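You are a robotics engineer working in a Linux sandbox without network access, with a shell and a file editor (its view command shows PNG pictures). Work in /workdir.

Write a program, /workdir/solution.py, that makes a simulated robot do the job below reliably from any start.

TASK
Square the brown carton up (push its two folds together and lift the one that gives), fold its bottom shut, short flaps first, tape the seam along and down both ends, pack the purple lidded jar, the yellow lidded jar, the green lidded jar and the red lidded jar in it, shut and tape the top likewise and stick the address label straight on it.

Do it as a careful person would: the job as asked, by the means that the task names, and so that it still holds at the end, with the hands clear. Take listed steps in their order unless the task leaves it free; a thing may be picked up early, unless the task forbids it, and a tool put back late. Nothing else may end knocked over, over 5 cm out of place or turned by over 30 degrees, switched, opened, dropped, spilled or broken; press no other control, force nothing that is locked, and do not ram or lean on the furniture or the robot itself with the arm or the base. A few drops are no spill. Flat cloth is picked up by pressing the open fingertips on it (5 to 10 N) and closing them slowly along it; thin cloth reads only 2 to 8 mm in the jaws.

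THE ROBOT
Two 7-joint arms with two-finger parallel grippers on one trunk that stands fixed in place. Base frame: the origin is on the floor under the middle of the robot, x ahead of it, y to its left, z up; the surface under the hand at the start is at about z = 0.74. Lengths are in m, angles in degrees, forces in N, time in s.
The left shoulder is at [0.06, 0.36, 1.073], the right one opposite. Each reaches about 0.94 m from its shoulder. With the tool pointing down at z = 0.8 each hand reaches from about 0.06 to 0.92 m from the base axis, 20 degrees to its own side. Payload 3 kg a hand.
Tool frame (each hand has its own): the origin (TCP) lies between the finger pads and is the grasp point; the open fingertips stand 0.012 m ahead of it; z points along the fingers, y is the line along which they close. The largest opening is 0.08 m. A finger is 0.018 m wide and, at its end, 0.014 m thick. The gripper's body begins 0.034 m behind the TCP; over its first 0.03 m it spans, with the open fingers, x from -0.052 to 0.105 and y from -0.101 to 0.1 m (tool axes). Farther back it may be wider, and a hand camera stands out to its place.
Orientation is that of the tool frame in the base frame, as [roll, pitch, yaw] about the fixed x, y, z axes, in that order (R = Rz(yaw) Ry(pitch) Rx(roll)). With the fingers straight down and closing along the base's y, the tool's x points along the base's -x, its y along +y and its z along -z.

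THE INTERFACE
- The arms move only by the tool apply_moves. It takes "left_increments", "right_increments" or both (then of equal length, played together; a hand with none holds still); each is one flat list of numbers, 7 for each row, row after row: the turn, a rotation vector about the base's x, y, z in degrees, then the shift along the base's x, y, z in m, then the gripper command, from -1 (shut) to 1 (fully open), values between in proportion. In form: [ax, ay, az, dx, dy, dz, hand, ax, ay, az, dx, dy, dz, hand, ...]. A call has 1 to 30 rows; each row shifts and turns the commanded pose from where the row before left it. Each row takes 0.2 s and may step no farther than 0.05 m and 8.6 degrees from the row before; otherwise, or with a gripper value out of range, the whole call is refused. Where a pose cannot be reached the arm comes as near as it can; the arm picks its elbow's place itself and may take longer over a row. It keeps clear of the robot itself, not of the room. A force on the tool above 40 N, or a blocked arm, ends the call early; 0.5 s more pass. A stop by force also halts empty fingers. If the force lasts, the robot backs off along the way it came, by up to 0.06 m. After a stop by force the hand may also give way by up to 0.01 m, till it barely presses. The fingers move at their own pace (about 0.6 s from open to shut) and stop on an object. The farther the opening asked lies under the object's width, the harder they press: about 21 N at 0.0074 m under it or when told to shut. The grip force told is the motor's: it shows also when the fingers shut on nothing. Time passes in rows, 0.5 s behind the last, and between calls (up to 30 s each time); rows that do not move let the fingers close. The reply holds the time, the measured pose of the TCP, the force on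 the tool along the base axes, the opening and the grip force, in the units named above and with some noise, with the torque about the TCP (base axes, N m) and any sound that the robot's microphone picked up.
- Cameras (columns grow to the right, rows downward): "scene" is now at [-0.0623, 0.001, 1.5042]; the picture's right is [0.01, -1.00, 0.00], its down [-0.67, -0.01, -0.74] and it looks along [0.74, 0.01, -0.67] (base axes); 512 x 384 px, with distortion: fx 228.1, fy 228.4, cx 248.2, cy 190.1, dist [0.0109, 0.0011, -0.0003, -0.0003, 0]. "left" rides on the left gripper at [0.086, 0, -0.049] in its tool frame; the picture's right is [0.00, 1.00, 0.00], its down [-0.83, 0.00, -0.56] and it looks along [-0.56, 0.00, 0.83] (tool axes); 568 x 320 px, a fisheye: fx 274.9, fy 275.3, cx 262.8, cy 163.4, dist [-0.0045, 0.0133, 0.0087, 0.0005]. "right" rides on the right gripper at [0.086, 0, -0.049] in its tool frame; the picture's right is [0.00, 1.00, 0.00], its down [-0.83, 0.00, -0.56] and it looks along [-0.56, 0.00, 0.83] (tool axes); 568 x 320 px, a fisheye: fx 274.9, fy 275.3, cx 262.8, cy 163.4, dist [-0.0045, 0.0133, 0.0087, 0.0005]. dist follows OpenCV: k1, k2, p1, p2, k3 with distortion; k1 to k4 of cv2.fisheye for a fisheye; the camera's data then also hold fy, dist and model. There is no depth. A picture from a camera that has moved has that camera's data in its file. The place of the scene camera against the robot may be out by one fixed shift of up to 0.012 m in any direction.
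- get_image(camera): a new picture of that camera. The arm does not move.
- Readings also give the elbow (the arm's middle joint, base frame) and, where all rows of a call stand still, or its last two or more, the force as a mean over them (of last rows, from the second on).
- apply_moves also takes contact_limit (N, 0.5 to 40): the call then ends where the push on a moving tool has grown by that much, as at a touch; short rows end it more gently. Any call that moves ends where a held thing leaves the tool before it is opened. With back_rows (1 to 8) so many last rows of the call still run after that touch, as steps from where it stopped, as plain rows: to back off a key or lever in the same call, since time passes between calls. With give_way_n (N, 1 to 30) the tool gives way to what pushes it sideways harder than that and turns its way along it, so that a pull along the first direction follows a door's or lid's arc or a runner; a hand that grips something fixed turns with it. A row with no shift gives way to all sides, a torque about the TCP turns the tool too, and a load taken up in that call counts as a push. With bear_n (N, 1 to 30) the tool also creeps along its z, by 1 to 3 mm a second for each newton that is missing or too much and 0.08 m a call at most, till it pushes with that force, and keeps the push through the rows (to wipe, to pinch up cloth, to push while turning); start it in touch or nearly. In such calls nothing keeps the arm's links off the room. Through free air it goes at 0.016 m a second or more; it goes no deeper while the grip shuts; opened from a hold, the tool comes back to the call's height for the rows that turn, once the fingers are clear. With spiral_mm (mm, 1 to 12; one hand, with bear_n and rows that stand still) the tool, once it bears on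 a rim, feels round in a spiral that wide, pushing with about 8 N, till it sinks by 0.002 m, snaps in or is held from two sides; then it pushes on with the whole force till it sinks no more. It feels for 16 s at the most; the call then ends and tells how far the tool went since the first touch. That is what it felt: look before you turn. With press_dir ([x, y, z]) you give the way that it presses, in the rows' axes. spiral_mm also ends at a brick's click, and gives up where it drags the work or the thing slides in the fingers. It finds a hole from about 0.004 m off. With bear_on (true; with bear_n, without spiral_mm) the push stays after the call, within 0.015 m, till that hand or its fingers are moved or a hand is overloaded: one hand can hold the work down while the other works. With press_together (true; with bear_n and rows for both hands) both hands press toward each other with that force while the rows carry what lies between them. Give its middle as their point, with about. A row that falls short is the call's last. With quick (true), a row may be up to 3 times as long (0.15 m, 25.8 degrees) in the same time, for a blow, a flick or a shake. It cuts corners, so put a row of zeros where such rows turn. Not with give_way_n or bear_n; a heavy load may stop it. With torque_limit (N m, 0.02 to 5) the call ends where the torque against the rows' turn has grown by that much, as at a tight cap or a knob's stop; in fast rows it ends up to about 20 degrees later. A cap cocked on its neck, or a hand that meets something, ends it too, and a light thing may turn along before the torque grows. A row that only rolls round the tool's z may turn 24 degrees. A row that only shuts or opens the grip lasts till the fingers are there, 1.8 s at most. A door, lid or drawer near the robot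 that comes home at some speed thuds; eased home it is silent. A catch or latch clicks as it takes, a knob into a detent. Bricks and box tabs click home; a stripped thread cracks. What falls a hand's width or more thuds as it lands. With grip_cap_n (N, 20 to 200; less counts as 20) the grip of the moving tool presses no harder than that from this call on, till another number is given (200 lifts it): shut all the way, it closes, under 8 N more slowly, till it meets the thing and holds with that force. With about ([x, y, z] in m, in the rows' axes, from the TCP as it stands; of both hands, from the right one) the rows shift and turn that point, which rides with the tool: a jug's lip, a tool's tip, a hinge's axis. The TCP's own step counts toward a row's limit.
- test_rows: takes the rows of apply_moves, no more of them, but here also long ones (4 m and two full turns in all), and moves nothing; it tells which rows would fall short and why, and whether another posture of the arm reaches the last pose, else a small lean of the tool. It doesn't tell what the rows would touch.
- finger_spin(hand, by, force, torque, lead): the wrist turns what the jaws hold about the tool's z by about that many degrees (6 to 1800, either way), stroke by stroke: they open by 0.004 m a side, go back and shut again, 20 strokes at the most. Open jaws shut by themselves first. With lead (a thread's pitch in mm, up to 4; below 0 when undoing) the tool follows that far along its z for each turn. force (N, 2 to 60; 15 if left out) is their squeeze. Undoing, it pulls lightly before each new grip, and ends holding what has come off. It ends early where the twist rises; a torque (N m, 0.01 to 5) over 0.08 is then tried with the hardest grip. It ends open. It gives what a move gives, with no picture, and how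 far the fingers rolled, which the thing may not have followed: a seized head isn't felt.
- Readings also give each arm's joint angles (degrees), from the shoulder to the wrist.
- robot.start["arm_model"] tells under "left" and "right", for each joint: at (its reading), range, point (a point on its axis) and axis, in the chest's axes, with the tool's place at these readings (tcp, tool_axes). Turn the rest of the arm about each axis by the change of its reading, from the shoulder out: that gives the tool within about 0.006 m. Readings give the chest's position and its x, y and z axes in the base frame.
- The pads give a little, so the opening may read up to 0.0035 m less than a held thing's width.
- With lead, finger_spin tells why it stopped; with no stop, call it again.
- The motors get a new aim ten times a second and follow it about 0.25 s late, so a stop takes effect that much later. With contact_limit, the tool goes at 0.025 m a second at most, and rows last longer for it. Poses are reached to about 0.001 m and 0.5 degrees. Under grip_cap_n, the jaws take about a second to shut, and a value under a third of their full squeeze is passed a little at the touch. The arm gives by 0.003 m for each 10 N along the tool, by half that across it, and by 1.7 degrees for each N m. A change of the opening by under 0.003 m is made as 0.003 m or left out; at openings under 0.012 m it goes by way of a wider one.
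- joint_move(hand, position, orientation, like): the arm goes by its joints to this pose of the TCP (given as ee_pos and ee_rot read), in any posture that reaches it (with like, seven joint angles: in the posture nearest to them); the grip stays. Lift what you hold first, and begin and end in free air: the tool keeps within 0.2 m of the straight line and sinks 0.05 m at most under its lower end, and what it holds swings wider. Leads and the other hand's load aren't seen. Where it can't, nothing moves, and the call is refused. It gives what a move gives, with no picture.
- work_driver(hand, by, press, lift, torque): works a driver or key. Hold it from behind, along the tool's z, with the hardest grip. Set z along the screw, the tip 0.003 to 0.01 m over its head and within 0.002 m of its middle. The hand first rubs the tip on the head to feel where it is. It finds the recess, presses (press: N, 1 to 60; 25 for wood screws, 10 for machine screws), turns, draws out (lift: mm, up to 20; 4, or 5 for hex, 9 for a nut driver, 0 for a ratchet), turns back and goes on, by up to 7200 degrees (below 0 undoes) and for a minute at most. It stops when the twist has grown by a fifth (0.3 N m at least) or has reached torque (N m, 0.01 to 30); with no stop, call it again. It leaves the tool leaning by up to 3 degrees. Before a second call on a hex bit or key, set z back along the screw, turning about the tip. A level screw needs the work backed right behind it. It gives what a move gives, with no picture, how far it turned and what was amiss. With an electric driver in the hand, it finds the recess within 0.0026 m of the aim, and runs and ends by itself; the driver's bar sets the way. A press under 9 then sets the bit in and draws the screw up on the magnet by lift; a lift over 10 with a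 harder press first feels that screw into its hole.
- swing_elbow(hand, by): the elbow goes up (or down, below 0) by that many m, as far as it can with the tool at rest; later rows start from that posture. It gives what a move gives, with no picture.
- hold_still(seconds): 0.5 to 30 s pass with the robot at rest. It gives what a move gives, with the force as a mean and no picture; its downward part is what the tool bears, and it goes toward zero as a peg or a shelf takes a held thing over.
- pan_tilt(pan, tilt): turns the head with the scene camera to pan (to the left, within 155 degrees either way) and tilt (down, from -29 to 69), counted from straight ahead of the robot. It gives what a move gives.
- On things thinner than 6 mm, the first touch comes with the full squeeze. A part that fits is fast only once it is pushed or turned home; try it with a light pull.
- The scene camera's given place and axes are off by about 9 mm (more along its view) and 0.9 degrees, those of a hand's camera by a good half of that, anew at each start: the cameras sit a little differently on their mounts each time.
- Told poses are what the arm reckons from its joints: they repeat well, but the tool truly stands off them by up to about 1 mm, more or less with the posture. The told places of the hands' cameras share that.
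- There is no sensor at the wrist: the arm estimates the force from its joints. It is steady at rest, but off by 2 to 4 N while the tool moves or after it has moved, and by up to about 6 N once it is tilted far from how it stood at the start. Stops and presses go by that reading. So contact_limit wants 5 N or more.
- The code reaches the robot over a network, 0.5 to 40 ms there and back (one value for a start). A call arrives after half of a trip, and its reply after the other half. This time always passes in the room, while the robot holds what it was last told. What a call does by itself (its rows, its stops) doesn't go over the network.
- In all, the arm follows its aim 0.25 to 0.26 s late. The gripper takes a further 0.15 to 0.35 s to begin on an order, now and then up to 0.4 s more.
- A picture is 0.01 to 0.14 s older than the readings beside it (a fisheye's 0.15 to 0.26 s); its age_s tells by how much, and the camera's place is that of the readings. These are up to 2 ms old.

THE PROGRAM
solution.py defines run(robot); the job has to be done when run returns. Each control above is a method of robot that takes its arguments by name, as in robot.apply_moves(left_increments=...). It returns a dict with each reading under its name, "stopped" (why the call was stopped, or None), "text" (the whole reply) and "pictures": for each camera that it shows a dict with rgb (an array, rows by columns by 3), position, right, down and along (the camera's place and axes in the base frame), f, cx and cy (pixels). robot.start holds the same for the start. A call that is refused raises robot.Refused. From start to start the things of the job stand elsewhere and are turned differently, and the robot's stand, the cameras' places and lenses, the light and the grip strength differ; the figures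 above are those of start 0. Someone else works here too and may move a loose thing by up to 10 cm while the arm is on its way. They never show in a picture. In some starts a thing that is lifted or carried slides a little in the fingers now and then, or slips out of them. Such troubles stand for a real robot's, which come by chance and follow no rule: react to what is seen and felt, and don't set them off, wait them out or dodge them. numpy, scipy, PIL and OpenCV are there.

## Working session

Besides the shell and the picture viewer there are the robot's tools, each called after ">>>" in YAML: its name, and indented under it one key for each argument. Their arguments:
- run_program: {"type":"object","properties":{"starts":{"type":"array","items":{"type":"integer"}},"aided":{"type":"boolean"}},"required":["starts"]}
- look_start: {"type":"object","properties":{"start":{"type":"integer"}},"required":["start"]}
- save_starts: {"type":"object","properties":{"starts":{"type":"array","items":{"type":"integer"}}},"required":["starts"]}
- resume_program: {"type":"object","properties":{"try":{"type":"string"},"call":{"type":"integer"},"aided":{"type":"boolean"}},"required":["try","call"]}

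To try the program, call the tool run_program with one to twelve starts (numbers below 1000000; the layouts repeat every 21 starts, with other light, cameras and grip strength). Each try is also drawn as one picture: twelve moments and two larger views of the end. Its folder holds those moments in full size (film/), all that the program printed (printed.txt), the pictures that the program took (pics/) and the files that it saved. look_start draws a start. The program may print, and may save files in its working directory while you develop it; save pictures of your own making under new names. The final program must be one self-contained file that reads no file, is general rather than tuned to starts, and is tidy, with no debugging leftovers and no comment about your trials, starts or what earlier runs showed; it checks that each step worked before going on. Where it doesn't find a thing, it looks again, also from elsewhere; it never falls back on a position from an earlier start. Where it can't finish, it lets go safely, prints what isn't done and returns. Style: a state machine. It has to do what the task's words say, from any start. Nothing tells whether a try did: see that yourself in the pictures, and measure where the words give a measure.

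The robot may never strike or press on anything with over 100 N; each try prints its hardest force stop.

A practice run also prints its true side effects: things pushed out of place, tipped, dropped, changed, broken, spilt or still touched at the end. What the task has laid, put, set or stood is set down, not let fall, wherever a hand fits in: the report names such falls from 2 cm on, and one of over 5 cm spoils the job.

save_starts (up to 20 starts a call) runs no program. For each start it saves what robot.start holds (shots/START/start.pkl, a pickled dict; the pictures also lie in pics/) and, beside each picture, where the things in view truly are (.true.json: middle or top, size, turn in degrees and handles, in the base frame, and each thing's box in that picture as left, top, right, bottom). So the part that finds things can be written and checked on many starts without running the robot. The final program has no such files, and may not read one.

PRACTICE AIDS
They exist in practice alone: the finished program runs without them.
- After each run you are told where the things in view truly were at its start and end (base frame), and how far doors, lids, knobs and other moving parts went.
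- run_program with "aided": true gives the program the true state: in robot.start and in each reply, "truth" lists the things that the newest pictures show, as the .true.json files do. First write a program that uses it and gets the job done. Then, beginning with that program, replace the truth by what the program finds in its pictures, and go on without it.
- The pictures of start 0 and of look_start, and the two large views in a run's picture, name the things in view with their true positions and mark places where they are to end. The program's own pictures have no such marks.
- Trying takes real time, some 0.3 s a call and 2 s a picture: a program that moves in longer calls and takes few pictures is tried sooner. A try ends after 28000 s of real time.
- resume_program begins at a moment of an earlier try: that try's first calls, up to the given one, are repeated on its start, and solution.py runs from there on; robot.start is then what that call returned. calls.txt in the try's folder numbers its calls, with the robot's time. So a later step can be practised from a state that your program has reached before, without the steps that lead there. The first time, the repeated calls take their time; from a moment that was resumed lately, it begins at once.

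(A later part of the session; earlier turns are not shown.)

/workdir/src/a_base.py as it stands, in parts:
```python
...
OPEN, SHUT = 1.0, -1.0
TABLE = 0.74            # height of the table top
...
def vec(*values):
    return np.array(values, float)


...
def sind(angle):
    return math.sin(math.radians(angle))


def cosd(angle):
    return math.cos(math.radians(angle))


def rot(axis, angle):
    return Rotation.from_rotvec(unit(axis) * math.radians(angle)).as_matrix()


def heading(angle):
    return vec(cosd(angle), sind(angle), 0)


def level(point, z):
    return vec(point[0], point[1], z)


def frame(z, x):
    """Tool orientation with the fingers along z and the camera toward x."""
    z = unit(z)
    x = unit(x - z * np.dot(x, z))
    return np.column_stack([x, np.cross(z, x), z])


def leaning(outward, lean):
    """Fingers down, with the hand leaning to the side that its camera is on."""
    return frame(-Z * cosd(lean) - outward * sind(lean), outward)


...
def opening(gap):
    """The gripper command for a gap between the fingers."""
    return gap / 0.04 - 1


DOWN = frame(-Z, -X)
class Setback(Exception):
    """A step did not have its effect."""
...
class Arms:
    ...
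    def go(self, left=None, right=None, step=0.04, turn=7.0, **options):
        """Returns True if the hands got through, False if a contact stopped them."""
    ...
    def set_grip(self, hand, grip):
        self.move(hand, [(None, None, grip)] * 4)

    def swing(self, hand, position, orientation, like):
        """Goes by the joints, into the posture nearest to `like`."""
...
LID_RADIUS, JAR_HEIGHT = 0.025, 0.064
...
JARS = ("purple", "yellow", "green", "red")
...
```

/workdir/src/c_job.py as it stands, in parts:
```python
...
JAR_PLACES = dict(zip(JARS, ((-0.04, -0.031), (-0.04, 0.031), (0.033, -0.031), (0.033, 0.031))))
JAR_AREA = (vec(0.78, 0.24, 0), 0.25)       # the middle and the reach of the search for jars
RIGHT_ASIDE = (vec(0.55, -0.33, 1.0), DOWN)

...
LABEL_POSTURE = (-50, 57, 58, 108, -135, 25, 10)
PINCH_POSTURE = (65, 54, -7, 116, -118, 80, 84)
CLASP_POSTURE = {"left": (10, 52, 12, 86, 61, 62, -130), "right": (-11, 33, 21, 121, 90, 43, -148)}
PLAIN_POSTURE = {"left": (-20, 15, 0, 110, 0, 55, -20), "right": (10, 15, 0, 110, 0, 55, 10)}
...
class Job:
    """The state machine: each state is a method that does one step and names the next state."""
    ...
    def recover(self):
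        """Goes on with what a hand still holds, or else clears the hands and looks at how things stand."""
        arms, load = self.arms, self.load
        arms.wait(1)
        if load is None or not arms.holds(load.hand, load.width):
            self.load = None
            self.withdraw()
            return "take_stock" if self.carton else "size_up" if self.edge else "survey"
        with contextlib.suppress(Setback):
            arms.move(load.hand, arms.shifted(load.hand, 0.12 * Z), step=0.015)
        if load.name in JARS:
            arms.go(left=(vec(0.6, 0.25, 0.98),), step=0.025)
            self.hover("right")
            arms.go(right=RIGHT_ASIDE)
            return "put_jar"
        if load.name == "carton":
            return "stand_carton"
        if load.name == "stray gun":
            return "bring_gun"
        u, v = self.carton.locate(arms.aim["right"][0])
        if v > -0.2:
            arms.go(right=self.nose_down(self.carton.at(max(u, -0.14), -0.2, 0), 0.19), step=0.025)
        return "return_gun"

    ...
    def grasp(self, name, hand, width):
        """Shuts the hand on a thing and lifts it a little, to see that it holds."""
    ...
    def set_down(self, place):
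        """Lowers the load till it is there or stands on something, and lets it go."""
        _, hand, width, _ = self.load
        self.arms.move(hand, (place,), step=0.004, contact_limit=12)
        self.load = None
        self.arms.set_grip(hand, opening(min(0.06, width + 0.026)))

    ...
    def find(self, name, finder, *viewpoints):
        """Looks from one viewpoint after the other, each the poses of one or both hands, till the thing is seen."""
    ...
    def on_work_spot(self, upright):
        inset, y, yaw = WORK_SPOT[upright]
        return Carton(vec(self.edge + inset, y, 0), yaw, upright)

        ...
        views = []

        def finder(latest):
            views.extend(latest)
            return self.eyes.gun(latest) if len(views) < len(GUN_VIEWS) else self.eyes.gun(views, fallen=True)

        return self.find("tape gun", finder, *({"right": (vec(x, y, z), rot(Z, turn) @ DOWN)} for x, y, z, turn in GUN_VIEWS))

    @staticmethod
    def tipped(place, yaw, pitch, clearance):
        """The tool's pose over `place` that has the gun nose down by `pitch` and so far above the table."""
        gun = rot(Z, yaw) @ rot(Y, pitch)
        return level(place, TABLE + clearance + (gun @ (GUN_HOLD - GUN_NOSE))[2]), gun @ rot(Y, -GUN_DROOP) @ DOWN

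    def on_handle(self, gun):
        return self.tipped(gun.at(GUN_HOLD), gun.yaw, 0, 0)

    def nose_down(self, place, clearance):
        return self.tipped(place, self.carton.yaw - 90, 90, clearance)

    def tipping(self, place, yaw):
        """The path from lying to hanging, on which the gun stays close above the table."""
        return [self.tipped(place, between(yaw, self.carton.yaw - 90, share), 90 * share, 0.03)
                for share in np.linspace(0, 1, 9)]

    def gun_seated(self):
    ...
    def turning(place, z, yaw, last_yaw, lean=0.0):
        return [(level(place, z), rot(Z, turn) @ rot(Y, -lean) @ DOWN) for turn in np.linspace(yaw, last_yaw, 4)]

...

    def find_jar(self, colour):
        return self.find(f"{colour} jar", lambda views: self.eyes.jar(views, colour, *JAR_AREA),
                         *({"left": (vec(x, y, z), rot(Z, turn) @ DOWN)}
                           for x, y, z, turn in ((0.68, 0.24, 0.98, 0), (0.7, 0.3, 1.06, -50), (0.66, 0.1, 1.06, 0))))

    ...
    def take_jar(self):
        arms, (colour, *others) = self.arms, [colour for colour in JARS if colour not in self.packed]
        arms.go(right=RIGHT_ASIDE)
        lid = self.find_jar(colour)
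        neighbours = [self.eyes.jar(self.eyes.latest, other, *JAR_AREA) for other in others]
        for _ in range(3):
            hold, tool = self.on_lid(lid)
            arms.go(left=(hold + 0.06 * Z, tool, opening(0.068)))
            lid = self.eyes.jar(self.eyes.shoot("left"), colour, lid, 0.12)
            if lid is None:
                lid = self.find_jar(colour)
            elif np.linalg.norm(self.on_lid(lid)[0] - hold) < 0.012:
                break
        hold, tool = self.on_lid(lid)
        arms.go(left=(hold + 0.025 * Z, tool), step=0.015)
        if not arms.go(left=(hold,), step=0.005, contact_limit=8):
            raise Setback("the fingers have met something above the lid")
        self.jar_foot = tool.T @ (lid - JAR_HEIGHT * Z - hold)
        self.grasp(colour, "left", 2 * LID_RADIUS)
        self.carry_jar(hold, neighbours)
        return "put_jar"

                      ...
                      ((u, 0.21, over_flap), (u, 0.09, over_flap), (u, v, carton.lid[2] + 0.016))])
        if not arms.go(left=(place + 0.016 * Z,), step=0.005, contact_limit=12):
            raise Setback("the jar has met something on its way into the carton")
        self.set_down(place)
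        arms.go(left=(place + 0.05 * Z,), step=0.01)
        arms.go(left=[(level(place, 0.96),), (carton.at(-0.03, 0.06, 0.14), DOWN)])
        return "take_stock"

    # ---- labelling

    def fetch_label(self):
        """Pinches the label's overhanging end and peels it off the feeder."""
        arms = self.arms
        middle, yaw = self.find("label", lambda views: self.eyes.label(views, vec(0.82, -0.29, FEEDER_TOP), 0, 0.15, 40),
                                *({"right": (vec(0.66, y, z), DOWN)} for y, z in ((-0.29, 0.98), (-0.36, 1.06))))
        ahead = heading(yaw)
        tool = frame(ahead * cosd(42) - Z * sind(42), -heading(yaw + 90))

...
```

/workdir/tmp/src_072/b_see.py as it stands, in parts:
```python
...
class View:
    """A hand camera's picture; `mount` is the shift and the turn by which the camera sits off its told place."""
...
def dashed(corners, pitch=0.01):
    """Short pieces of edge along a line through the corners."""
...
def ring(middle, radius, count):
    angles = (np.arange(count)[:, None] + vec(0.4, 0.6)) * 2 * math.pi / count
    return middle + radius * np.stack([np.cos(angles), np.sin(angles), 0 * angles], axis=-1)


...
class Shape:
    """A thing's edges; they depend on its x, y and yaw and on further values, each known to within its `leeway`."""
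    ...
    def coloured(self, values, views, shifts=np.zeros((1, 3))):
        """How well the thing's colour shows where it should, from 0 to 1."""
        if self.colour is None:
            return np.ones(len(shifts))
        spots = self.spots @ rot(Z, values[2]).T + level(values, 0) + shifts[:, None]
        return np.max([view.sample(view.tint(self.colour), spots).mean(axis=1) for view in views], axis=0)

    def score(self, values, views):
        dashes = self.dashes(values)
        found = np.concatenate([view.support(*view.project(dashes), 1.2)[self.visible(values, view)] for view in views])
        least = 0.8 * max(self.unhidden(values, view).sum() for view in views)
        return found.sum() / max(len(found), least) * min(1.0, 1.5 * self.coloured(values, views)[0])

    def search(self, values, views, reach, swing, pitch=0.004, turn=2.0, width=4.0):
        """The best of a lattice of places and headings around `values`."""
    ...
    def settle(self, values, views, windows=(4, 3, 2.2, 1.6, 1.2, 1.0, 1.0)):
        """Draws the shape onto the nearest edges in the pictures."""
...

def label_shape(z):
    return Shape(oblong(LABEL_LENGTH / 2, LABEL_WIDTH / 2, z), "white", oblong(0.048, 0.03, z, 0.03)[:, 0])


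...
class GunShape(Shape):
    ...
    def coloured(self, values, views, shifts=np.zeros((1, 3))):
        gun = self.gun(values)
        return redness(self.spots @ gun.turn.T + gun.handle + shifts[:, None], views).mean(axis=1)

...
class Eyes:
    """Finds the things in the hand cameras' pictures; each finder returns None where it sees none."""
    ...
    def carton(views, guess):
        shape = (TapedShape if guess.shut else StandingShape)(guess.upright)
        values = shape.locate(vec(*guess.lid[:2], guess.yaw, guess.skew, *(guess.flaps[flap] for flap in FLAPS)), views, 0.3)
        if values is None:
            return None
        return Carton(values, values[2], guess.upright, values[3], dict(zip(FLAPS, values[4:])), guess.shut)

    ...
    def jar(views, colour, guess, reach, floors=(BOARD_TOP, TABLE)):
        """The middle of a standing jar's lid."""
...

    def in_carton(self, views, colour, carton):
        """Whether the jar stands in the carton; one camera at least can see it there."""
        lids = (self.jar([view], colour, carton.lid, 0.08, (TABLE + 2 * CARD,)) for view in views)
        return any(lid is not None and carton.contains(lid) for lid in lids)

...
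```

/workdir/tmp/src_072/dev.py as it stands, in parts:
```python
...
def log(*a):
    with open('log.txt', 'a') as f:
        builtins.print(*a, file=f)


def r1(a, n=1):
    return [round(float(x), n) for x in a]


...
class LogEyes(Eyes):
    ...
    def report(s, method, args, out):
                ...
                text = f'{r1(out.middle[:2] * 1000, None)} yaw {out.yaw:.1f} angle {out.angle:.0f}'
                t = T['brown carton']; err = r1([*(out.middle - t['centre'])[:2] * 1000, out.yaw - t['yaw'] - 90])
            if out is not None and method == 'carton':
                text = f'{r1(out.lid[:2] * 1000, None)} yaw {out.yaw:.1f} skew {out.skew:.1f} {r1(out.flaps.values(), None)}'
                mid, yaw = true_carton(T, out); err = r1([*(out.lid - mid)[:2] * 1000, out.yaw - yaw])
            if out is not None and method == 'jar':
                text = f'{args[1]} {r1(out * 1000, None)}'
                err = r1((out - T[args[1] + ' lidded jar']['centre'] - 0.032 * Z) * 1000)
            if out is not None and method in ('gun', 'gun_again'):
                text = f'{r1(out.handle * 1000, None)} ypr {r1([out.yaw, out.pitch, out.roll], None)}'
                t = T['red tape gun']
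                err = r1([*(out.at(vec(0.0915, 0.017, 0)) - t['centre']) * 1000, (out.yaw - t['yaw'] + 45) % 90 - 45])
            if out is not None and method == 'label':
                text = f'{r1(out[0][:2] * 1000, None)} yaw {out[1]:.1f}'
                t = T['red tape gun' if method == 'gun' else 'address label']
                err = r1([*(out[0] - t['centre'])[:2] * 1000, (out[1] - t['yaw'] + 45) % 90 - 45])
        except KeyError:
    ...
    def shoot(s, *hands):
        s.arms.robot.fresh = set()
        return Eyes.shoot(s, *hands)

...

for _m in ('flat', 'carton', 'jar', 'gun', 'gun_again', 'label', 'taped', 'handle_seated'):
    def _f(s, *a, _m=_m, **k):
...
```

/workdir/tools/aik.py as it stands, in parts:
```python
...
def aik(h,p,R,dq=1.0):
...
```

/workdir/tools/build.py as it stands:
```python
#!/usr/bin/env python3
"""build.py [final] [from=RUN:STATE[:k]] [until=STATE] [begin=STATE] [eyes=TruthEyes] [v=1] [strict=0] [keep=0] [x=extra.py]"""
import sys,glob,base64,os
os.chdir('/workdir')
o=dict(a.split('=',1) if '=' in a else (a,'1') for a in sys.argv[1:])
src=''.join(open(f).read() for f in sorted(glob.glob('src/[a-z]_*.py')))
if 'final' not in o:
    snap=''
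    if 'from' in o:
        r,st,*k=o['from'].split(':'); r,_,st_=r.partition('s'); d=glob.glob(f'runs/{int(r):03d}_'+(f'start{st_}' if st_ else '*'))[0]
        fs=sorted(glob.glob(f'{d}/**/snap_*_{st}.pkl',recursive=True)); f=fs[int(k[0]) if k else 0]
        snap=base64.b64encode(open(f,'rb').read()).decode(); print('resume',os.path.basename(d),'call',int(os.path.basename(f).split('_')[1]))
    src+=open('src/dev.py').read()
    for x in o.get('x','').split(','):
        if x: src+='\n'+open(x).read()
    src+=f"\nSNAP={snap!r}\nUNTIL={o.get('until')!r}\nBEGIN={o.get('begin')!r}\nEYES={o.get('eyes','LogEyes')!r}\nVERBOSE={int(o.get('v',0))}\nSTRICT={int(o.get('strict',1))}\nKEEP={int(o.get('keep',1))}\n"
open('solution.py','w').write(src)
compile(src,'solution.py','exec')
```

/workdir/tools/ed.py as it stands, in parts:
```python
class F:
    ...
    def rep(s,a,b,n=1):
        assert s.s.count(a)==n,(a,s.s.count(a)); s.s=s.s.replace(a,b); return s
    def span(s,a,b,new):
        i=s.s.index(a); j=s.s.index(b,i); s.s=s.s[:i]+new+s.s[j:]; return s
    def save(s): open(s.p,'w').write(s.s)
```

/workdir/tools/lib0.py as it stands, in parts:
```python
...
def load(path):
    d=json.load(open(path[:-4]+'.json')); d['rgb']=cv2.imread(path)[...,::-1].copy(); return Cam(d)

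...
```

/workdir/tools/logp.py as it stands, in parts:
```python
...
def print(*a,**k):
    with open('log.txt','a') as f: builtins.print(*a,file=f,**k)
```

```bash
cd /workdir; sed -n 40,70p tools/aik.py | cut -c1-200; head -20 tmp/k11.py | cut -c1-160; cat > tmp/k13.py <<'E'
exec(open('/workdir/tmp/k11.py').read().split("if __name__")[0])
from aik import aik
for hd in (-90,-75,-60,-45):
  for pl in (vec(.615,.22,.796),vec(.615,.22,.89)):
    tool=frame(heading(hd)*cosd(15)-Z*sind(15),Z)
    q,m=aik('left',pl,tool); k=np.argsort(-m)[:1]
    ok=(m>15)&(q[:,9]>1.05)
    print(hd,pl[2],np.round(q[k,:7]).tolist(),np.round(m[k]),np.round(q[k,7:],2), ok.sum())
E
python3 tmp/k13.py
```

```text
    q=np.vstack(out); m=np.minimum(q[:,:7]-LO,HI-q[:,:7]); m[:,3]=np.minimum(m[:,3],q[:,3]-28)
    m=m.min(1); k=m>0
    return q[k],m[k]
def path_margin(h,path,jump=22,dq=1.0,trace=False,elbow_min=0.85):
    """best min-margin along a continuous path"""
    prev=None; hist=[]
    for p,R in path:
        q,m=aik(h,p,R,dq); k=(q[:,9]>elbow_min)&(q[:,7]>-0.1); q,m=q[k],m[k]
        if not len(q): return (-1,len(hist)) if trace else -1
        if prev is not None:
            D=np.abs(q[:,None,:7]-prev[0][None,:,:7]).max(2)
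            s=np.where(D<jump,prev[1][None]-D*1e-3,-1); j=s.argmax(1); m=np.minimum(m,s.max(1))
            if m.max()<=0: return (-1,len(hist)) if trace else -1
        else: j=None
        prev=(q,m); hist.append((q,j))
    if not trace: return m.max()
    i=m.argmax(); best=m[i]; qs=[]
    for q,j in hist[::-1]:
        qs.append(q[i]); i=j[i] if j is not None else None
    return best,np.array(qs[::-1])
if __name__=='__main__':
    from kin import fk
    np.set_printoptions(precision=2,suppress=True,linewidth=200)
    for h in ('left','right'):
        q0=[20,40,30,100,60,50,30]; p,R,_,_=fk(h,q0); q,m=aik(h,p,R); print(q[np.abs(q[:,:7]-q0).max(1).argmin()],len(q))
import sys; sys.path.insert(0,'/workdir/tools'); sys.path.insert(0,'/workdir')
from aik import path_margin
import numpy as np
src=''.join(open('/workdir/src/'+f).read() for f in ('a_base.py','b_see.py','c_job.py')); exec(src)
J=object.__new__(Job); J.jut=0
def dense(path):
    out=[path[0]]
    for (p,R),(q,S) in zip(path,path[1:]):
        w=Rotation.from_matrix(S@R.T).as_rotvec(); n=max(1,int(np.linalg.norm(q-p)/0.04),int(np.linalg.norm(w)/0.14))+1
        out+=[(p+(q-p)*k/n,Rotation.from_rotvec(w*k/n).as_matrix()@R) for k in range(1,n+1)]
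    return out
if __name__=='__main__':
  for up,c in ((False,(.655,-.078,-3)),(False,(.665,-.075,0)),(True,(.638,-.08,-9))):
    J.carton=carton=Carton(vec(c[0],c[1],0),c[2],up)
    for home,yaw in (((.715,-.50),10),((.69,-.44),-8)):
        hold=vec(*home,0)
        p=J.tipping(hold,yaw)+[J.nose_down(hold,.09)]+[J.nose_down(carton.at(AT_WALL+.055,v,0),.09) for v in (-.15,-.04)]+[J.roller_at(AT_WALL+.012,-.05,5),J.ro
        m,q=path_margin('right',dense(p),jump=25,trace=True); print(up,c,home,'out',round(m,1),q if m<0 else np.round(q[[len(q)//3,-1],:7]).tolist())
        p=[J.roller_at(-AT_WALL-.04,.07,-25),J.nose_down(carton.at(-.1,-.16,0),.17),J.nose_down(carton.at(.02,-.22,0),.09),J.nose_down(hold,.09),J.nose_down(hol
        m,q=path_margin('right',dense(p),jump=25,trace=True); print('   back',round(m,1),[np.round(x[0],3).tolist() for x in p[:3]])
-90 0.796 [[-9.0, 45.0, 5.0, 110.0, 77.0, 76.0, 26.0]] [54.] [[0.34 0.4  1.24]] 105
-90 0.89 [[0.0, 32.0, -5.0, 116.0, 80.0, 82.0, 32.0]] [58.] [[0.3  0.37 1.3 ]] 127
-75 0.796 [[-4.0, 40.0, 1.0, 119.0, 96.0, 71.0, 21.0]] [55.] [[0.33 0.38 1.26]] 118
-75 0.89 [[-30.0, 30.0, 29.0, 126.0, 86.0, 60.0, 29.0]] [48.] [[0.27 0.44 1.31]] 155
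-60 0.796 [[-42.0, 49.0, 42.0, 124.0, 100.0, 42.0, 8.0]] [50.] [[0.3  0.51 1.23]] 74
-60 0.89 [[-58.0, 44.0, 62.0, 130.0, 96.0, 32.0, 16.0]] [44.] [[0.25 0.53 1.27]] 134
-45 0.796 [[-52.0, 58.0, 53.0, 126.0, 124.0, 33.0, -16.0]] [40.] [[0.29 0.55 1.2 ]] 119
-45 0.89 [[122.0, -42.0, -118.0, 132.0, 127.0, 32.0, -5.0]] [37.] [[0.25 0.52 1.28]] 185
```

```bash
cd /workdir; cp -r src tmp/src_074; cat > tmp/e75.py <<'E'
from ed import F
F('b_see.py').rep('''def label_shape(z):''','''def fallen_jar_shape(colour):
    """The jar on its side, with its foot toward x."""
    axis, turn = (TABLE + LID_RADIUS) * Z, rot(Y, 90)
    rims = [ring(end * Z, radius, 24) @ turn.T for end, radius in ((-0.032, 0.025), (-0.021, 0.026), (0.031, 0.021))]
    sides = [dashed([vec(-0.032, y, 0), vec(0.026, y, 0)], 0.006) for y in (-0.026, 0.026)]
    band = ring(-0.027 * Z, LID_RADIUS, 16)[:, 0] @ turn.T
    return Shape(np.concatenate([*(rim[rim[:, 0, 2] > 0.004] for rim in rims), *sides]) + axis,
                 colour, band[band[:, 2] > 0.012] + axis)


def label_shape(z):''').rep('''    def in_carton(self''','''    @staticmethod
    def fallen_jar(views, colour, guess, reach):
        """The middle of a jar that lies on its side, and the heading of its foot."""
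        shape = fallen_jar_shape(colour)
        values = shape.search(level(guess, 0), views, reach, 180, 0.007, 20.0, 6.0)
        values = shape.settle(shape.search(values, views, 0.009, 20, 0.003, 4.0, 2.5), views)
        note("fallen", values, shape.score(values, views), shape.coloured(values, views))
        return (level(values, TABLE + LID_RADIUS), values[2]) if shape.score(values, views) > 0.35 else None

    def in_carton(self''').save()
F('c_job.py').rep('''JAR_AREA = (vec(0.78, 0.24, 0), 0.25)       # the middle and the reach of the search for jars
''','''JAR_AREA = (vec(0.76, 0.29, 0), 0.28)       # the middle and the reach of the search for jars
JAR_VIEWS = [{"left": (vec(x, y, z), rot(Z, turn) @ DOWN)}
             for x, y, z, turn in ((0.68, 0.24, 0.98, 0), (0.6, 0.4, 1.0, 0), (0.7, 0.3, 1.06, -50), (0.66, 0.1, 1.06, 0))]
LID_HOLD, LID_LEAN = 0.024, 15      # a fallen jar is held this far from its middle, with the hand leaning to its lid
''').rep('''PINCH_POSTURE =''','''JAR_POSTURE = (-4, 40, 1, 119, 96, 71, 21)
PINCH_POSTURE =''').rep('''        if load.name == "carton":
            return "stand_carton"
        if load.name == "stray gun":
            return "bring_gun"
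''','''        if load.name != "tape gun":
            return {"carton": "stand_carton", "fallen jar": "stand_jar", "stray gun": "bring_gun"}[load.name]
''').span('''    def find_jar(self''','''    @staticmethod
    def on_lid''','''    def unpacked(self):
        return [colour for colour in JARS if colour not in self.packed]

    def find_jar(self, colour, finder):
        return self.find(f"{colour} jar", lambda views: finder(views, colour, *JAR_AREA), *JAR_VIEWS)

''').span('''        arms, (colour, *others) = self.arms''','''        hold, tool = self.on_lid(lid)
        arms.go(left=(hold + 0.025''','''        arms, (colour, *others) = self.arms, self.unpacked()
        arms.go(right=RIGHT_ASIDE)
        try:
            lid = self.find_jar(colour, self.eyes.jar)
        except Setback:
            return "raise_jar"
        neighbours = [self.eyes.jar(self.eyes.latest, other, *JAR_AREA) for other in others]
        for _ in range(3):
            hold, tool = self.on_lid(lid)
            arms.go(left=(hold + 0.06 * Z, tool, opening(0.068)))
            lid = self.eyes.jar(self.eyes.shoot("left"), colour, lid, 0.12)
            if lid is None:
                return "raise_jar"
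            if np.linalg.norm(self.on_lid(lid)[0] - hold) < 0.012:
                break
''').rep('''    # ---- labelling
''','''    def raise_jar(self):
        """Takes a jar that lies on its side by its lid."""
        arms, colour = self.arms, self.unpacked()[0]

        def on_jar(middle, yaw):
            turn = np.clip((yaw + 145) % 360 - 145, -122, 190)      # the closing jaws turn the jar by the rest
            return self.turning(middle - LID_HOLD * heading(yaw), middle[2] + 0.001, 0, turn, LID_LEAN)

        middle, yaw = self.find_jar(colour, self.eyes.fallen_jar)
        path = on_jar(middle, yaw)
        arms.go(left=[(place + 0.22 * Z, tool) for place, tool in path] + [(path[-1][0] + 0.12 * Z,)])
        seen = self.eyes.fallen_jar(self.eyes.shoot("left"), colour, middle, 0.05)
        if seen is None:
            raise Setback(f"the {colour} jar is no longer where it lay")
        hold, tool = on_jar(*seen)[-1]
        arms.go(left=(hold + 0.06 * Z, tool))
        if not arms.go(left=(hold,), step=0.005, contact_limit=8):
            raise Setback("the fingers have met something beside the fallen jar")
        self.grasp("fallen jar", "left", 2 * LID_RADIUS)
        return "stand_jar"

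    def stand_jar(self):
        """Stands the jar in front of the board, with the hand coming in from the side."""
        arms, place = self.arms, vec(self.edge + 0.065, 0.22, TABLE + JAR_HEIGHT / 2 + LID_HOLD)
        tool = frame(heading(-70) * cosd(LID_LEAN) - Z * sind(LID_LEAN), Z)
        arms.go(left=(level(arms.aim["left"][0], 0.92),), step=0.025)
        arms.swing("left", level(place, 0.92), tool, JAR_POSTURE)
        arms.go(left=(place + 0.015 * Z,), step=0.015)
        self.set_down(place)
        arms.go(left=[(place - 0.05 * tool[:, 2], tool, OPEN), (level(place - 0.05 * tool[:, 2], 0.95),)], step=0.015)
        arms.swing("left", vec(0.6, 0.25, 1.0), DOWN, PLAIN_POSTURE["left"])
        return "take_jar"

    # ---- labelling
''').save()
F('dev.py').rep("""            if out is not None and method in ('gun',""","""            if out is not None and method == 'fallen_jar':
                text = f'{args[1]} {r1(out[0] * 1000, None)} yaw {out[1]:.0f}'
                t = T[args[1] + ' lidded jar']
                err = r1([*(out[0] - t['centre']) * 1000, (out[1] - t['yaw'] + 45) % 90 - 45])
            if out is not None and method in ('gun',""").rep("'carton', 'jar', 'gun'","'carton', 'jar', 'fallen_jar', 'gun'").save()
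E
cd tools; PYTHONPATH=.:$PYTHONPATH python3 ../tmp/e75.py; cd ..; cat > tmp/j1.py <<'E'
import json,sys,time,glob,pickle
src=''.join(open('/workdir/src/'+f).read() for f in ('a_base.py','b_see.py','c_job.py')); exec(src)
def note(*a): print('   ',a[0],np.round(a[1],3),np.round(a[2],2),np.round(a[3],2))
for run,ns in (('074_start8',(461,481)),):
    mount=pickle.load(open(sorted(glob.glob(f'/workdir/runs/{run}/snap_*take_jar.pkl'))[0],'rb'))['eyes']['mount']['left']
    for n in ns:
        p=json.load(open(f'/workdir/runs/{run}/pics/{n}_left.json')); p['rgb']=cv2.imread(f'/workdir/runs/{run}/pics/{n}_left.png')[...,::-1]
        v=[View(p,mount)]
        for c in JARS:
            print(n,c); t=time.time(); Eyes.jar(v,c,*JAR_AREA); t1=time.time(); Eyes.fallen_jar(v,c,*JAR_AREA); print('    t',round(t1-t,1),round(time.time()-t1,1))
E
python3 tmp/j1.py
```

```text
461 purple
    jar [ 0.647  0.293 -0.005] [0.68 0.82] [0.99]
    fallen [   0.648    0.291 -111.281] 0.23 [0.89]
    t 0.6 2.1
461 yellow
    jar [ 0.717  0.305 -0.002] [0.07 0.07] [0.21]
    fallen [0.672 0.209 3.685] 0.51 [0.87]
    t 0.4 2.1
461 green
    jar [0.845 0.312 0.001] [0.85 0.75] [0.98]
    fallen [   0.879    0.323 -157.905] 0.07 [0.14]
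    t 0.4 2.0
461 red
    jar [ 0.849  0.223 -0.   ] [0.83 0.72] [1.]
    fallen [   0.885    0.218 -152.891] 0.06 [0.22]
    t 0.4 2.2
481 purple
    jar [ 0.648  0.292 -0.003] [0.63 0.82] [0.99]
    fallen [  0.651   0.289 -99.638] 0.22 [0.94]
    t 0.5 2.0
481 yellow
    jar [ 0.716  0.305 -0.002] [0.07 0.06] [0.21]
    fallen [ 0.677  0.49  -2.962] 0.39 [0.86]
    t 0.4 2.1
481 green
    jar [0.845 0.311 0.   ] [0.9 0.8] [0.98]
    fallen [   0.879    0.323 -157.701] 0.08 [0.15]
    t 0.3 1.9
481 red
    jar [ 0.848  0.223 -0.   ] [0.85 0.71] [1.]
    fallen [   0.881    0.214 -153.015] 0.26 [0.7]
    t 0.4 2.1
```

```bash
cd /workdir; cat > exp/s5.py <<'E'
# fallen jar drill: tip a jar over, lay it at random, let the real code stand it up
RNG = np.random.default_rng(int(time.time() * 1000) % 100000)
def size_up(self):
    self.carton = self.on_work_spot(True)
    self.carton.flaps['left'] = -70
    self.packed = [k for k in JARS if k != JARS[RNG.integers(0, 4)]]
    colour = JARS[RNG.integers(0, 4)]
    self.packed = [k for k in JARS if k != colour]
    self.relaid = 0
    return 'take_stock'
Job.size_up = size_up

def take_stock(self):
    self.visits.clear()
    if self.arms.reading['time'] > 620:
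        raise Halt
    return 'take_jar'
Job.take_stock = take_stock

_carry = Job.carry_jar
def carry_jar(self, hold, neighbours):
    P = self.arms.robot
    _carry(self, hold, [vec(*P.things[c + ' lidded jar']['centre']) for c in JARS if c != self.load.name])
Job.carry_jar = carry_jar

def put_jar(self):
    arms = self.arms
    place = vec(self.edge + 0.085, 0.25, 0.803)
    arms.go(left=[(level(arms.aim['left'][0], 0.9),), (level(place, 0.9), DOWN), (level(place, 0.83), leaning(-X, 50))])
    arms.go(left=(place,), step=0.008)
    self.load = None
    arms.set_grip('left', OPEN)
    arms.go(left=(place + vec(-0.03, 0, 0.12),), step=0.02)
    self.relaid = 0
    return 'take_stock'
Job.put_jar = put_jar

_stand = Job.stand_jar
def stand_jar(self):
    if self.relaid:
        return _stand(self)
    self.relaid = 1
    arms = self.arms
    if RNG.random() < 0.7:
        place = vec(self.edge + RNG.uniform(0.06, 0.1), RNG.uniform(0.17, 0.44), 0.766)
    else:
        place = vec(RNG.uniform(0.66, 0.78), RNG.uniform(0.44, 0.46), 0.766)
    yaw = RNG.uniform(-120, 188)
    log('   RELAY', r1(place * 1000, None), round(yaw))
    arms.go(left=(level(arms.aim['left'][0], 0.92),))
    path = self.turning(place - LID_HOLD * heading(yaw), 0.92, 0, yaw, LID_LEAN)
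    arms.go(left=path)
    arms.go(left=(level(path[-1][0], 0.78),), step=0.02)
    self.set_down(level(path[-1][0], 0.766))
    arms.go(left=(level(path[-1][0], 0.95),), step=0.02)
    arms.go(left=[(p + 0.04 * Z, t) for p, t in path[::-1]])
    return 'take_stock'
Job.stand_jar = stand_jar
E
python3 tools/build.py strict=0 x=exp/s5.py
```

```text
(no output)
```

>>> run_program:
  starts: [2,5,12,17]
  aided: true

```text
start 2: the program ran to its end; ended at 644 s after 445 calls; force stops 0; side effects: none; picture: runs/075_start2/film.png
truly, at the start (base frame, m): brown carton middle [0.735, 0.008, 0.742], turned -83.0 degrees; purple lidded jar middle [0.752, 0.287, 0.782], turned -87.0 degrees; brown carton inside top [0.691, 0.003, 0.813], turned -83.0 degrees; yellow lidded jar middle [0.769, 0.199, 0.782], turned -69.0 degrees; green lidded jar middle [0.836, 0.303, 0.782], turned -74.0 degrees; red lidded jar middle [0.854, 0.215, 0.782], turned -91.0 degrees; address label middle [0.851, -0.284, 0.815], turned -87.0 degrees; brown carton back bottom flap middle [0.665, -0.141, 0.751], turned to 0.0 degrees (shut 90.0, open 0.0); brown carton back wall middle [0.751, -0.131, 0.751], turned to 178.0 degrees (shut 90.0, open 0.0); parcel board middle [0.803, 0.251, 0.745], turned -79.0 degrees; brown carton front bottom flap middle [0.649, -0.002, 0.742], turned to 0.0 degrees (shut 90.0, open 0.0); red tape gun middle [0.737, -0.429, 0.769], turned 11.0 degrees; brown carton left bottom flap middle [0.65, 0.024, 0.748], turned to 0.0 degrees (shut 90.0, open 0.0); brown carton back top flap middle [0.837, -0.121, 0.751], turned to 0.0 degrees (shut 90.0, open 0.0); label feeder middle [0.877, -0.283, 0.777], turned -87.0 degrees; brown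 carton left wall middle [0.732, 0.033, 0.748], turned to 2.0 degrees (shut 90.0, open 0.0)
truly, at the end (base frame, m): brown carton middle [0.735, 0.008, 0.742], turned -83.0 degrees; purple lidded jar middle [0.752, 0.287, 0.782], turned -87.0 degrees; brown carton inside top [0.691, 0.003, 0.813], turned -83.0 degrees; yellow lidded jar middle [0.769, 0.198, 0.782], turned -69.0 degrees; green lidded jar middle [0.836, 0.303, 0.782], turned -74.0 degrees; red lidded jar middle [0.735, 0.448, 0.766], turned 1.0 degrees; address label middle [0.851, -0.284, 0.815], turned -87.0 degrees; parcel board middle [0.803, 0.251, 0.745], turned -79.0 degrees; red tape gun middle [0.737, -0.429, 0.769], turned 11.0 degrees; brown carton right bottom flap middle [0.672, -0.165, 0.744], turned to -0.0 degrees (shut 90.0, open 0.0); brown carton back bottom flap middle [0.665, -0.141, 0.751], turned to 0.0 degrees (shut 90.0, open 0.0); brown carton back wall middle [0.751, -0.131, 0.751], turned to 178.0 degrees (shut 90.0, open 0.0); label feeder middle [0.877, -0.283, 0.777], turned -87.0 degrees; brown carton front bottom flap middle [0.649, -0.002, 0.742], turned to 0.0 degrees (shut 90.0, open 0.0); brown carton back top flap middle [0.837, -0.121, 0.751], turned to 0.0 degrees (shut 90.0, open 0.0); brown carton left top flap middle [0.814, 0.043, 0.748], turned to 0.0 degrees (shut 90.0, open 0.0)
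truly, parts that move: brown carton back bottom flap turns from 90 (shut) to 0 (open) degrees: 0 at the start, 0 to 0 on the way, 0 at the end; brown carton back wall turns from 90 (shut) to 0 (open) degrees: 178 at the start, 178 to 178 on the way, 178 at the end; brown carton front bottom flap turns from 90 (shut) to 0 (open) degrees: 0 at the start, 0 to 0 on the way, 0 at the end; brown carton left bottom flap turns from 90 (shut) to 0 (open) degrees: 0 at the start, 0 to 0 on the way, 0 at the end; brown carton back top flap turns from 90 (shut) to 0 (open) degrees: 0 at the start, 0 to 0 on the way, 0 at the end; brown carton left wall turns from 90 (shut) to 0 (open) degrees: 2 at the start, 2 to 2 on the way, 2 at the end; brown carton right bottom flap turns from 90 (shut) to 0 (open) degrees: -0 at the start, -0 to -0 on the way, -0 at the end; brown carton left top flap turns from 90 (shut) to 0 (open) degrees: 0 at the start, 0 to 0 on the way, 0 at the end
Setback in stand_jar: the left hand fell short of its aim
Setback in take_jar: the red is not between the fingers
Setback in take_jar: the red is not between the fingers
Setback in take_jar: the red is not between the fingers
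Setback in take_jar: the red is not between the fingers
Setback in take_jar: the red is not between the fingers
Setback in take_jar: the red is not between the fingers
Setback in take_jar: the red is not between the fingers
Setback in take_jar: the red is not between the fingers

start 5: the program ran to its end; ended at 648 s after 407 calls; force stops 0; side effects: none; picture: runs/075_start5/film.png
truly, at the start (base frame, m): brown carton middle [0.723, 0.013, 0.742], turned -83.0 degrees; purple lidded jar middle [0.765, 0.3, 0.782], turned -103.0 degrees; brown carton inside top [0.679, 0.008, 0.813], turned -83.0 degrees; yellow lidded jar middle [0.757, 0.21, 0.782], turned -85.0 degrees; green lidded jar middle [0.851, 0.292, 0.782], turned -90.0 degrees; red lidded jar middle [0.842, 0.202, 0.782], turned -107.0 degrees; address label middle [0.834, -0.285, 0.815], turned -82.0 degrees; brown carton back bottom flap middle [0.655, -0.136, 0.751], turned to 0.0 degrees (shut 90.0, open 0.0); brown carton back wall middle [0.74, -0.126, 0.751], turned to 178.0 degrees (shut 90.0, open 0.0); brown carton front bottom flap middle [0.638, 0.003, 0.742], turned to 0.0 degrees (shut 90.0, open 0.0); brown carton left bottom flap middle [0.639, 0.028, 0.748], turned to 0.0 degrees (shut 90.0, open 0.0); brown carton back top flap middle [0.826, -0.115, 0.751], turned to 0.0 degrees (shut 90.0, open 0.0); label feeder middle [0.859, -0.282, 0.777], turned -82.0 degrees; red tape gun middle [0.745, -0.425, 0.769], turned 10.0 degrees; brown carton left wall middle [0.72, 0.038, 0.748], turned to 2.0 degrees (shut 90.0, open 0.0); brown carton front top flap middle [0.809, 0.024, 0.742], turned to 0.0 degrees (shut 90.0, open 0.0)
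truly, at the end (base frame, m): purple lidded jar middle [0.765, 0.3, 0.782], turned -103.0 degrees; brown carton inside top [0.679, 0.008, 0.813], turned -83.0 degrees; yellow lidded jar middle [0.757, 0.21, 0.782], turned -85.0 degrees; green lidded jar middle [0.851, 0.292, 0.782], turned -90.0 degrees; red lidded jar middle [0.646, 0.343, 0.766], turned -117.0 degrees; address label middle [0.834, -0.285, 0.815], turned -82.0 degrees; brown carton back bottom flap middle [0.655, -0.136, 0.751], turned to 0.0 degrees (shut 90.0, open 0.0); red tape gun middle [0.745, -0.425, 0.769], turned 10.0 degrees; brown carton back wall middle [0.74, -0.126, 0.751], turned to 178.0 degrees (shut 90.0, open 0.0); parcel board middle [0.804, 0.251, 0.745], turned -95.0 degrees; brown carton left bottom flap middle [0.639, 0.028, 0.748], turned to 0.0 degrees (shut 90.0, open 0.0); label feeder middle [0.859, -0.282, 0.777], turned -82.0 degrees; brown carton front bottom flap middle [0.638, 0.003, 0.742], turned to 0.0 degrees (shut 90.0, open 0.0); brown carton left wall middle [0.72, 0.038, 0.748], turned to 2.0 degrees (shut 90.0, open 0.0)
truly, parts that move: brown carton back bottom flap turns from 90 (shut) to 0 (open) degrees: 0 at the start, 0 to 0 on the way, 0 at the end; brown carton back wall turns from 90 (shut) to 0 (open) degrees: 178 at the start, 178 to 178 on the way, 178 at the end; brown carton front bottom flap turns from 90 (shut) to 0 (open) degrees: 0 at the start, 0 to 0 on the way, 0 at the end; brown carton left bottom flap turns from 90 (shut) to 0 (open) degrees: 0 at the start, 0 to 0 on the way, 0 at the end; brown carton back top flap turns from 90 (shut) to 0 (open) degrees: 0 at the start, 0 to 0 on the way, 0 at the end; brown carton left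 wall turns from 90 (shut) to 0 (open) degrees: 2 at the start, 2 to 2 on the way, 2 at the end; brown carton front top flap turns from 90 (shut) to 0 (open) degrees: 0 at the start, 0 to 0 on the way, 0 at the end; brown carton right bottom flap turns from 90 (shut) to 0 (open) degrees: -0 at the start, -0 to -0 on the way, -0 at the end
Setback in stand_jar: stopped in row 1 (left hand): the held thing left the tool; the commanded pose is now the measured one
Setback in raise_jar: the fingers have met something beside the fallen jar

start 12: the program ran to its end; ended at 632 s after 442 calls; force stops 0; side effects: none; picture: runs/075_start12/film.png
truly, at the start (base frame, m): purple lidded jar middle [0.78, 0.314, 0.782], turned -116.0 degrees; brown carton inside top [0.691, 0.008, 0.813], turned -91.0 degrees; yellow lidded jar middle [0.752, 0.229, 0.782], turned -98.0 degrees; green lidded jar middle [0.862, 0.288, 0.782], turned -103.0 degrees; red lidded jar middle [0.834, 0.202, 0.782], turned -120.0 degrees; address label middle [0.84, -0.289, 0.815], turned -95.0 degrees; brown carton back bottom flap middle [0.646, -0.131, 0.751], turned to 0.0 degrees (shut 90.0, open 0.0); brown carton back wall middle [0.733, -0.132, 0.751], turned to 178.0 degrees (shut 90.0, open 0.0); brown carton front bottom flap middle [0.649, 0.009, 0.742], turned to 0.0 degrees (shut 90.0, open 0.0); brown carton left bottom flap middle [0.654, 0.034, 0.748], turned to 0.0 degrees (shut 90.0, open 0.0); brown carton left wall middle [0.736, 0.033, 0.748], turned to 2.0 degrees (shut 90.0, open 0.0); brown carton back top flap middle [0.819, -0.134, 0.751], turned to 0.0 degrees (shut 90.0, open 0.0); brown carton front top flap middle [0.822, 0.006,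 0.742], turned to 0.0 degrees (shut 90.0, open 0.0); brown carton left top flap middle [0.818, 0.031, 0.748], turned to 0.0 degrees (shut 90.0, open 0.0); label feeder middle [0.866, -0.291, 0.777], turned -95.0 degrees; red tape gun middle [0.745, -0.425, 0.769], turned 10.0 degrees
truly, at the end (base frame, m): 
truly, parts that move: brown carton back bottom flap turns from 90 (shut) to 0 (open) degrees: 0 at the start, 0 to 0 on the way, 0 at the end; brown carton back wall turns from 90 (shut) to 0 (open) degrees: 178 at the start, 178 to 178 on the way, 178 at the end; brown carton front bottom flap turns from 90 (shut) to 0 (open) degrees: 0 at the start, 0 to 0 on the way, 0 at the end; brown carton left bottom flap turns from 90 (shut) to 0 (open) degrees: 0 at the start, 0 to 0 on the way, 0 at the end; brown carton left wall turns from 90 (shut) to 0 (open) degrees: 2 at the start, 2 to 2 on the way, 2 at the end; brown carton back top flap turns from 90 (shut) to 0 (open) degrees: 0 at the start, 0 to 0 on the way, 0 at the end; brown carton front top flap turns from 90 (shut) to 0 (open) degrees: 0 at the start, 0 to 0 on the way, 0 at the end; brown carton left top flap turns from 90 (shut) to 0 (open) degrees: 0 at the start, 0 to 0 on the way, 0 at the end
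Setback in raise_jar: the yellow jar is not to be seen
Setback in raise_jar: the yellow jar is not to be seen
Setback in raise_jar: the yellow jar is not to be seen
Setback in raise_jar: the yellow jar is not to be seen
Setback in raise_jar: the yellow jar is not to be seen
Setback in raise_jar: the yellow jar is not to be seen
Setback in raise_jar: the yellow jar is not to be seen
Setback in raise_jar: the yellow jar is not to be seen

start 17: the program ran to its end; ended at 647 s after 394 calls; force stops 0; side effects: none; picture: runs/075_start17/film.png
truly, at the start (base frame, m): brown carton middle [0.74, -0.002, 0.742], turned -104.0 degrees; purple lidded jar middle [0.757, 0.291, 0.782], turned -97.0 degrees; brown carton inside top [0.696, 0.009, 0.813], turned -104.0 degrees; yellow lidded jar middle [0.759, 0.201, 0.782], turned -79.0 degrees; green lidded jar middle [0.843, 0.293, 0.782], turned -84.0 degrees; red lidded jar middle [0.844, 0.203, 0.782], turned -101.0 degrees; address label middle [0.843, -0.29, 0.815], turned -88.0 degrees; brown carton back bottom flap middle [0.623, -0.117, 0.751], turned to 0.0 degrees (shut 90.0, open 0.0); brown carton back wall middle [0.707, -0.138, 0.751], turned to 178.0 degrees (shut 90.0, open 0.0); brown carton front bottom flap middle [0.656, 0.019, 0.742], turned to 0.0 degrees (shut 90.0, open 0.0); brown carton left bottom flap middle [0.665, 0.042, 0.748], turned to 0.0 degrees (shut 90.0, open 0.0); parcel board middle [0.801, 0.247, 0.745], turned -89.0 degrees; brown carton left wall middle [0.745, 0.023, 0.748], turned to 2.0 degrees (shut 90.0, open 0.0); brown carton back top flap middle [0.791, -0.158, 0.751], turned to 0.0 degrees (shut 90.0, open 0.0); brown carton front top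 flap middle [0.823, -0.022, 0.742], turned to 0.0 degrees (shut 90.0, open 0.0); brown carton left top flap middle [0.826, 0.003, 0.748], turned to 0.0 degrees (shut 90.0, open 0.0)
truly, at the end (base frame, m): brown carton middle [0.74, -0.002, 0.742], turned -104.0 degrees; purple lidded jar middle [0.757, 0.291, 0.782], turned -97.0 degrees; brown carton inside top [0.696, 0.009, 0.813], turned -104.0 degrees; yellow lidded jar middle [0.636, 0.255, 0.766], turned -90.0 degrees; green lidded jar middle [0.843, 0.293, 0.782], turned -84.0 degrees; red lidded jar middle [0.844, 0.203, 0.782], turned -101.0 degrees; address label middle [0.843, -0.29, 0.815], turned -88.0 degrees; parcel board middle [0.801, 0.247, 0.745], turned -89.0 degrees; brown carton left bottom flap middle [0.665, 0.042, 0.748], turned to 0.0 degrees (shut 90.0, open 0.0); brown carton front bottom flap middle [0.656, 0.019, 0.742], turned to 0.0 degrees (shut 90.0, open 0.0); brown carton left wall middle [0.745, 0.023, 0.748], turned to 2.0 degrees (shut 90.0, open 0.0); brown carton right bottom flap middle [0.621, -0.143, 0.744], turned to -0.0 degrees (shut 90.0, open 0.0); brown carton back bottom flap middle [0.623, -0.117, 0.751], turned to 0.0 degrees (shut 90.0, open 0.0); brown carton right wall middle [0.701, -0.162, 0.744], turned to 2.0 degrees (shut 90.0, open 0.0); red tape gun middle [0.751, -0.452, 0.769], turned 2.0 degrees; brown carton back wall middle [0.707, -0.138, 0.751], turned to 178.0 degrees (shut 90.0, open 0.0)
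truly, parts that move: brown carton back bottom flap turns from 90 (shut) to 0 (open) degrees: 0 at the start, 0 to 0 on the way, 0 at the end; brown carton back wall turns from 90 (shut) to 0 (open) degrees: 178 at the start, 178 to 178 on the way, 178 at the end; brown carton front bottom flap turns from 90 (shut) to 0 (open) degrees: 0 at the start, 0 to 0 on the way, 0 at the end; brown carton left bottom flap turns from 90 (shut) to 0 (open) degrees: 0 at the start, 0 to 0 on the way, 0 at the end; brown carton left wall turns from 90 (shut) to 0 (open) degrees: 2 at the start, 2 to 2 on the way, 2 at the end; brown carton back top flap turns from 90 (shut) to 0 (open) degrees: 0 at the start, 0 to 0 on the way, 0 at the end; brown carton front top flap turns from 90 (shut) to 0 (open) degrees: 0 at the start, 0 to 0 on the way, 0 at the end; brown carton left top flap turns from 90 (shut) to 0 (open) degrees: 0 at the start, 0 to 0 on the way, 0 at the end
Setback in stand_jar: the left hand fell short of its aim
```

```bash
cd /workdir; for s in 2 5 12 17; do echo "### $s"; grep -E "RELAY|FALLEN|   JAR |SETBACK" runs/075_start$s/log.txt | sed 's/   //; s/score //; s/FALLEN_JAR/F/; s/ red / /; s/ yellow / /' | grep -v "JAR None" | awk '!seen[$0]++' | cut -c1-90 | head -34 | paste - - | column -t -s$'\t'; done
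```

```text
### 2
### 5
### 12
### 17bash: column: command not found
bash: column: command not found
bash: column: command not found
bash: column: command not found
```

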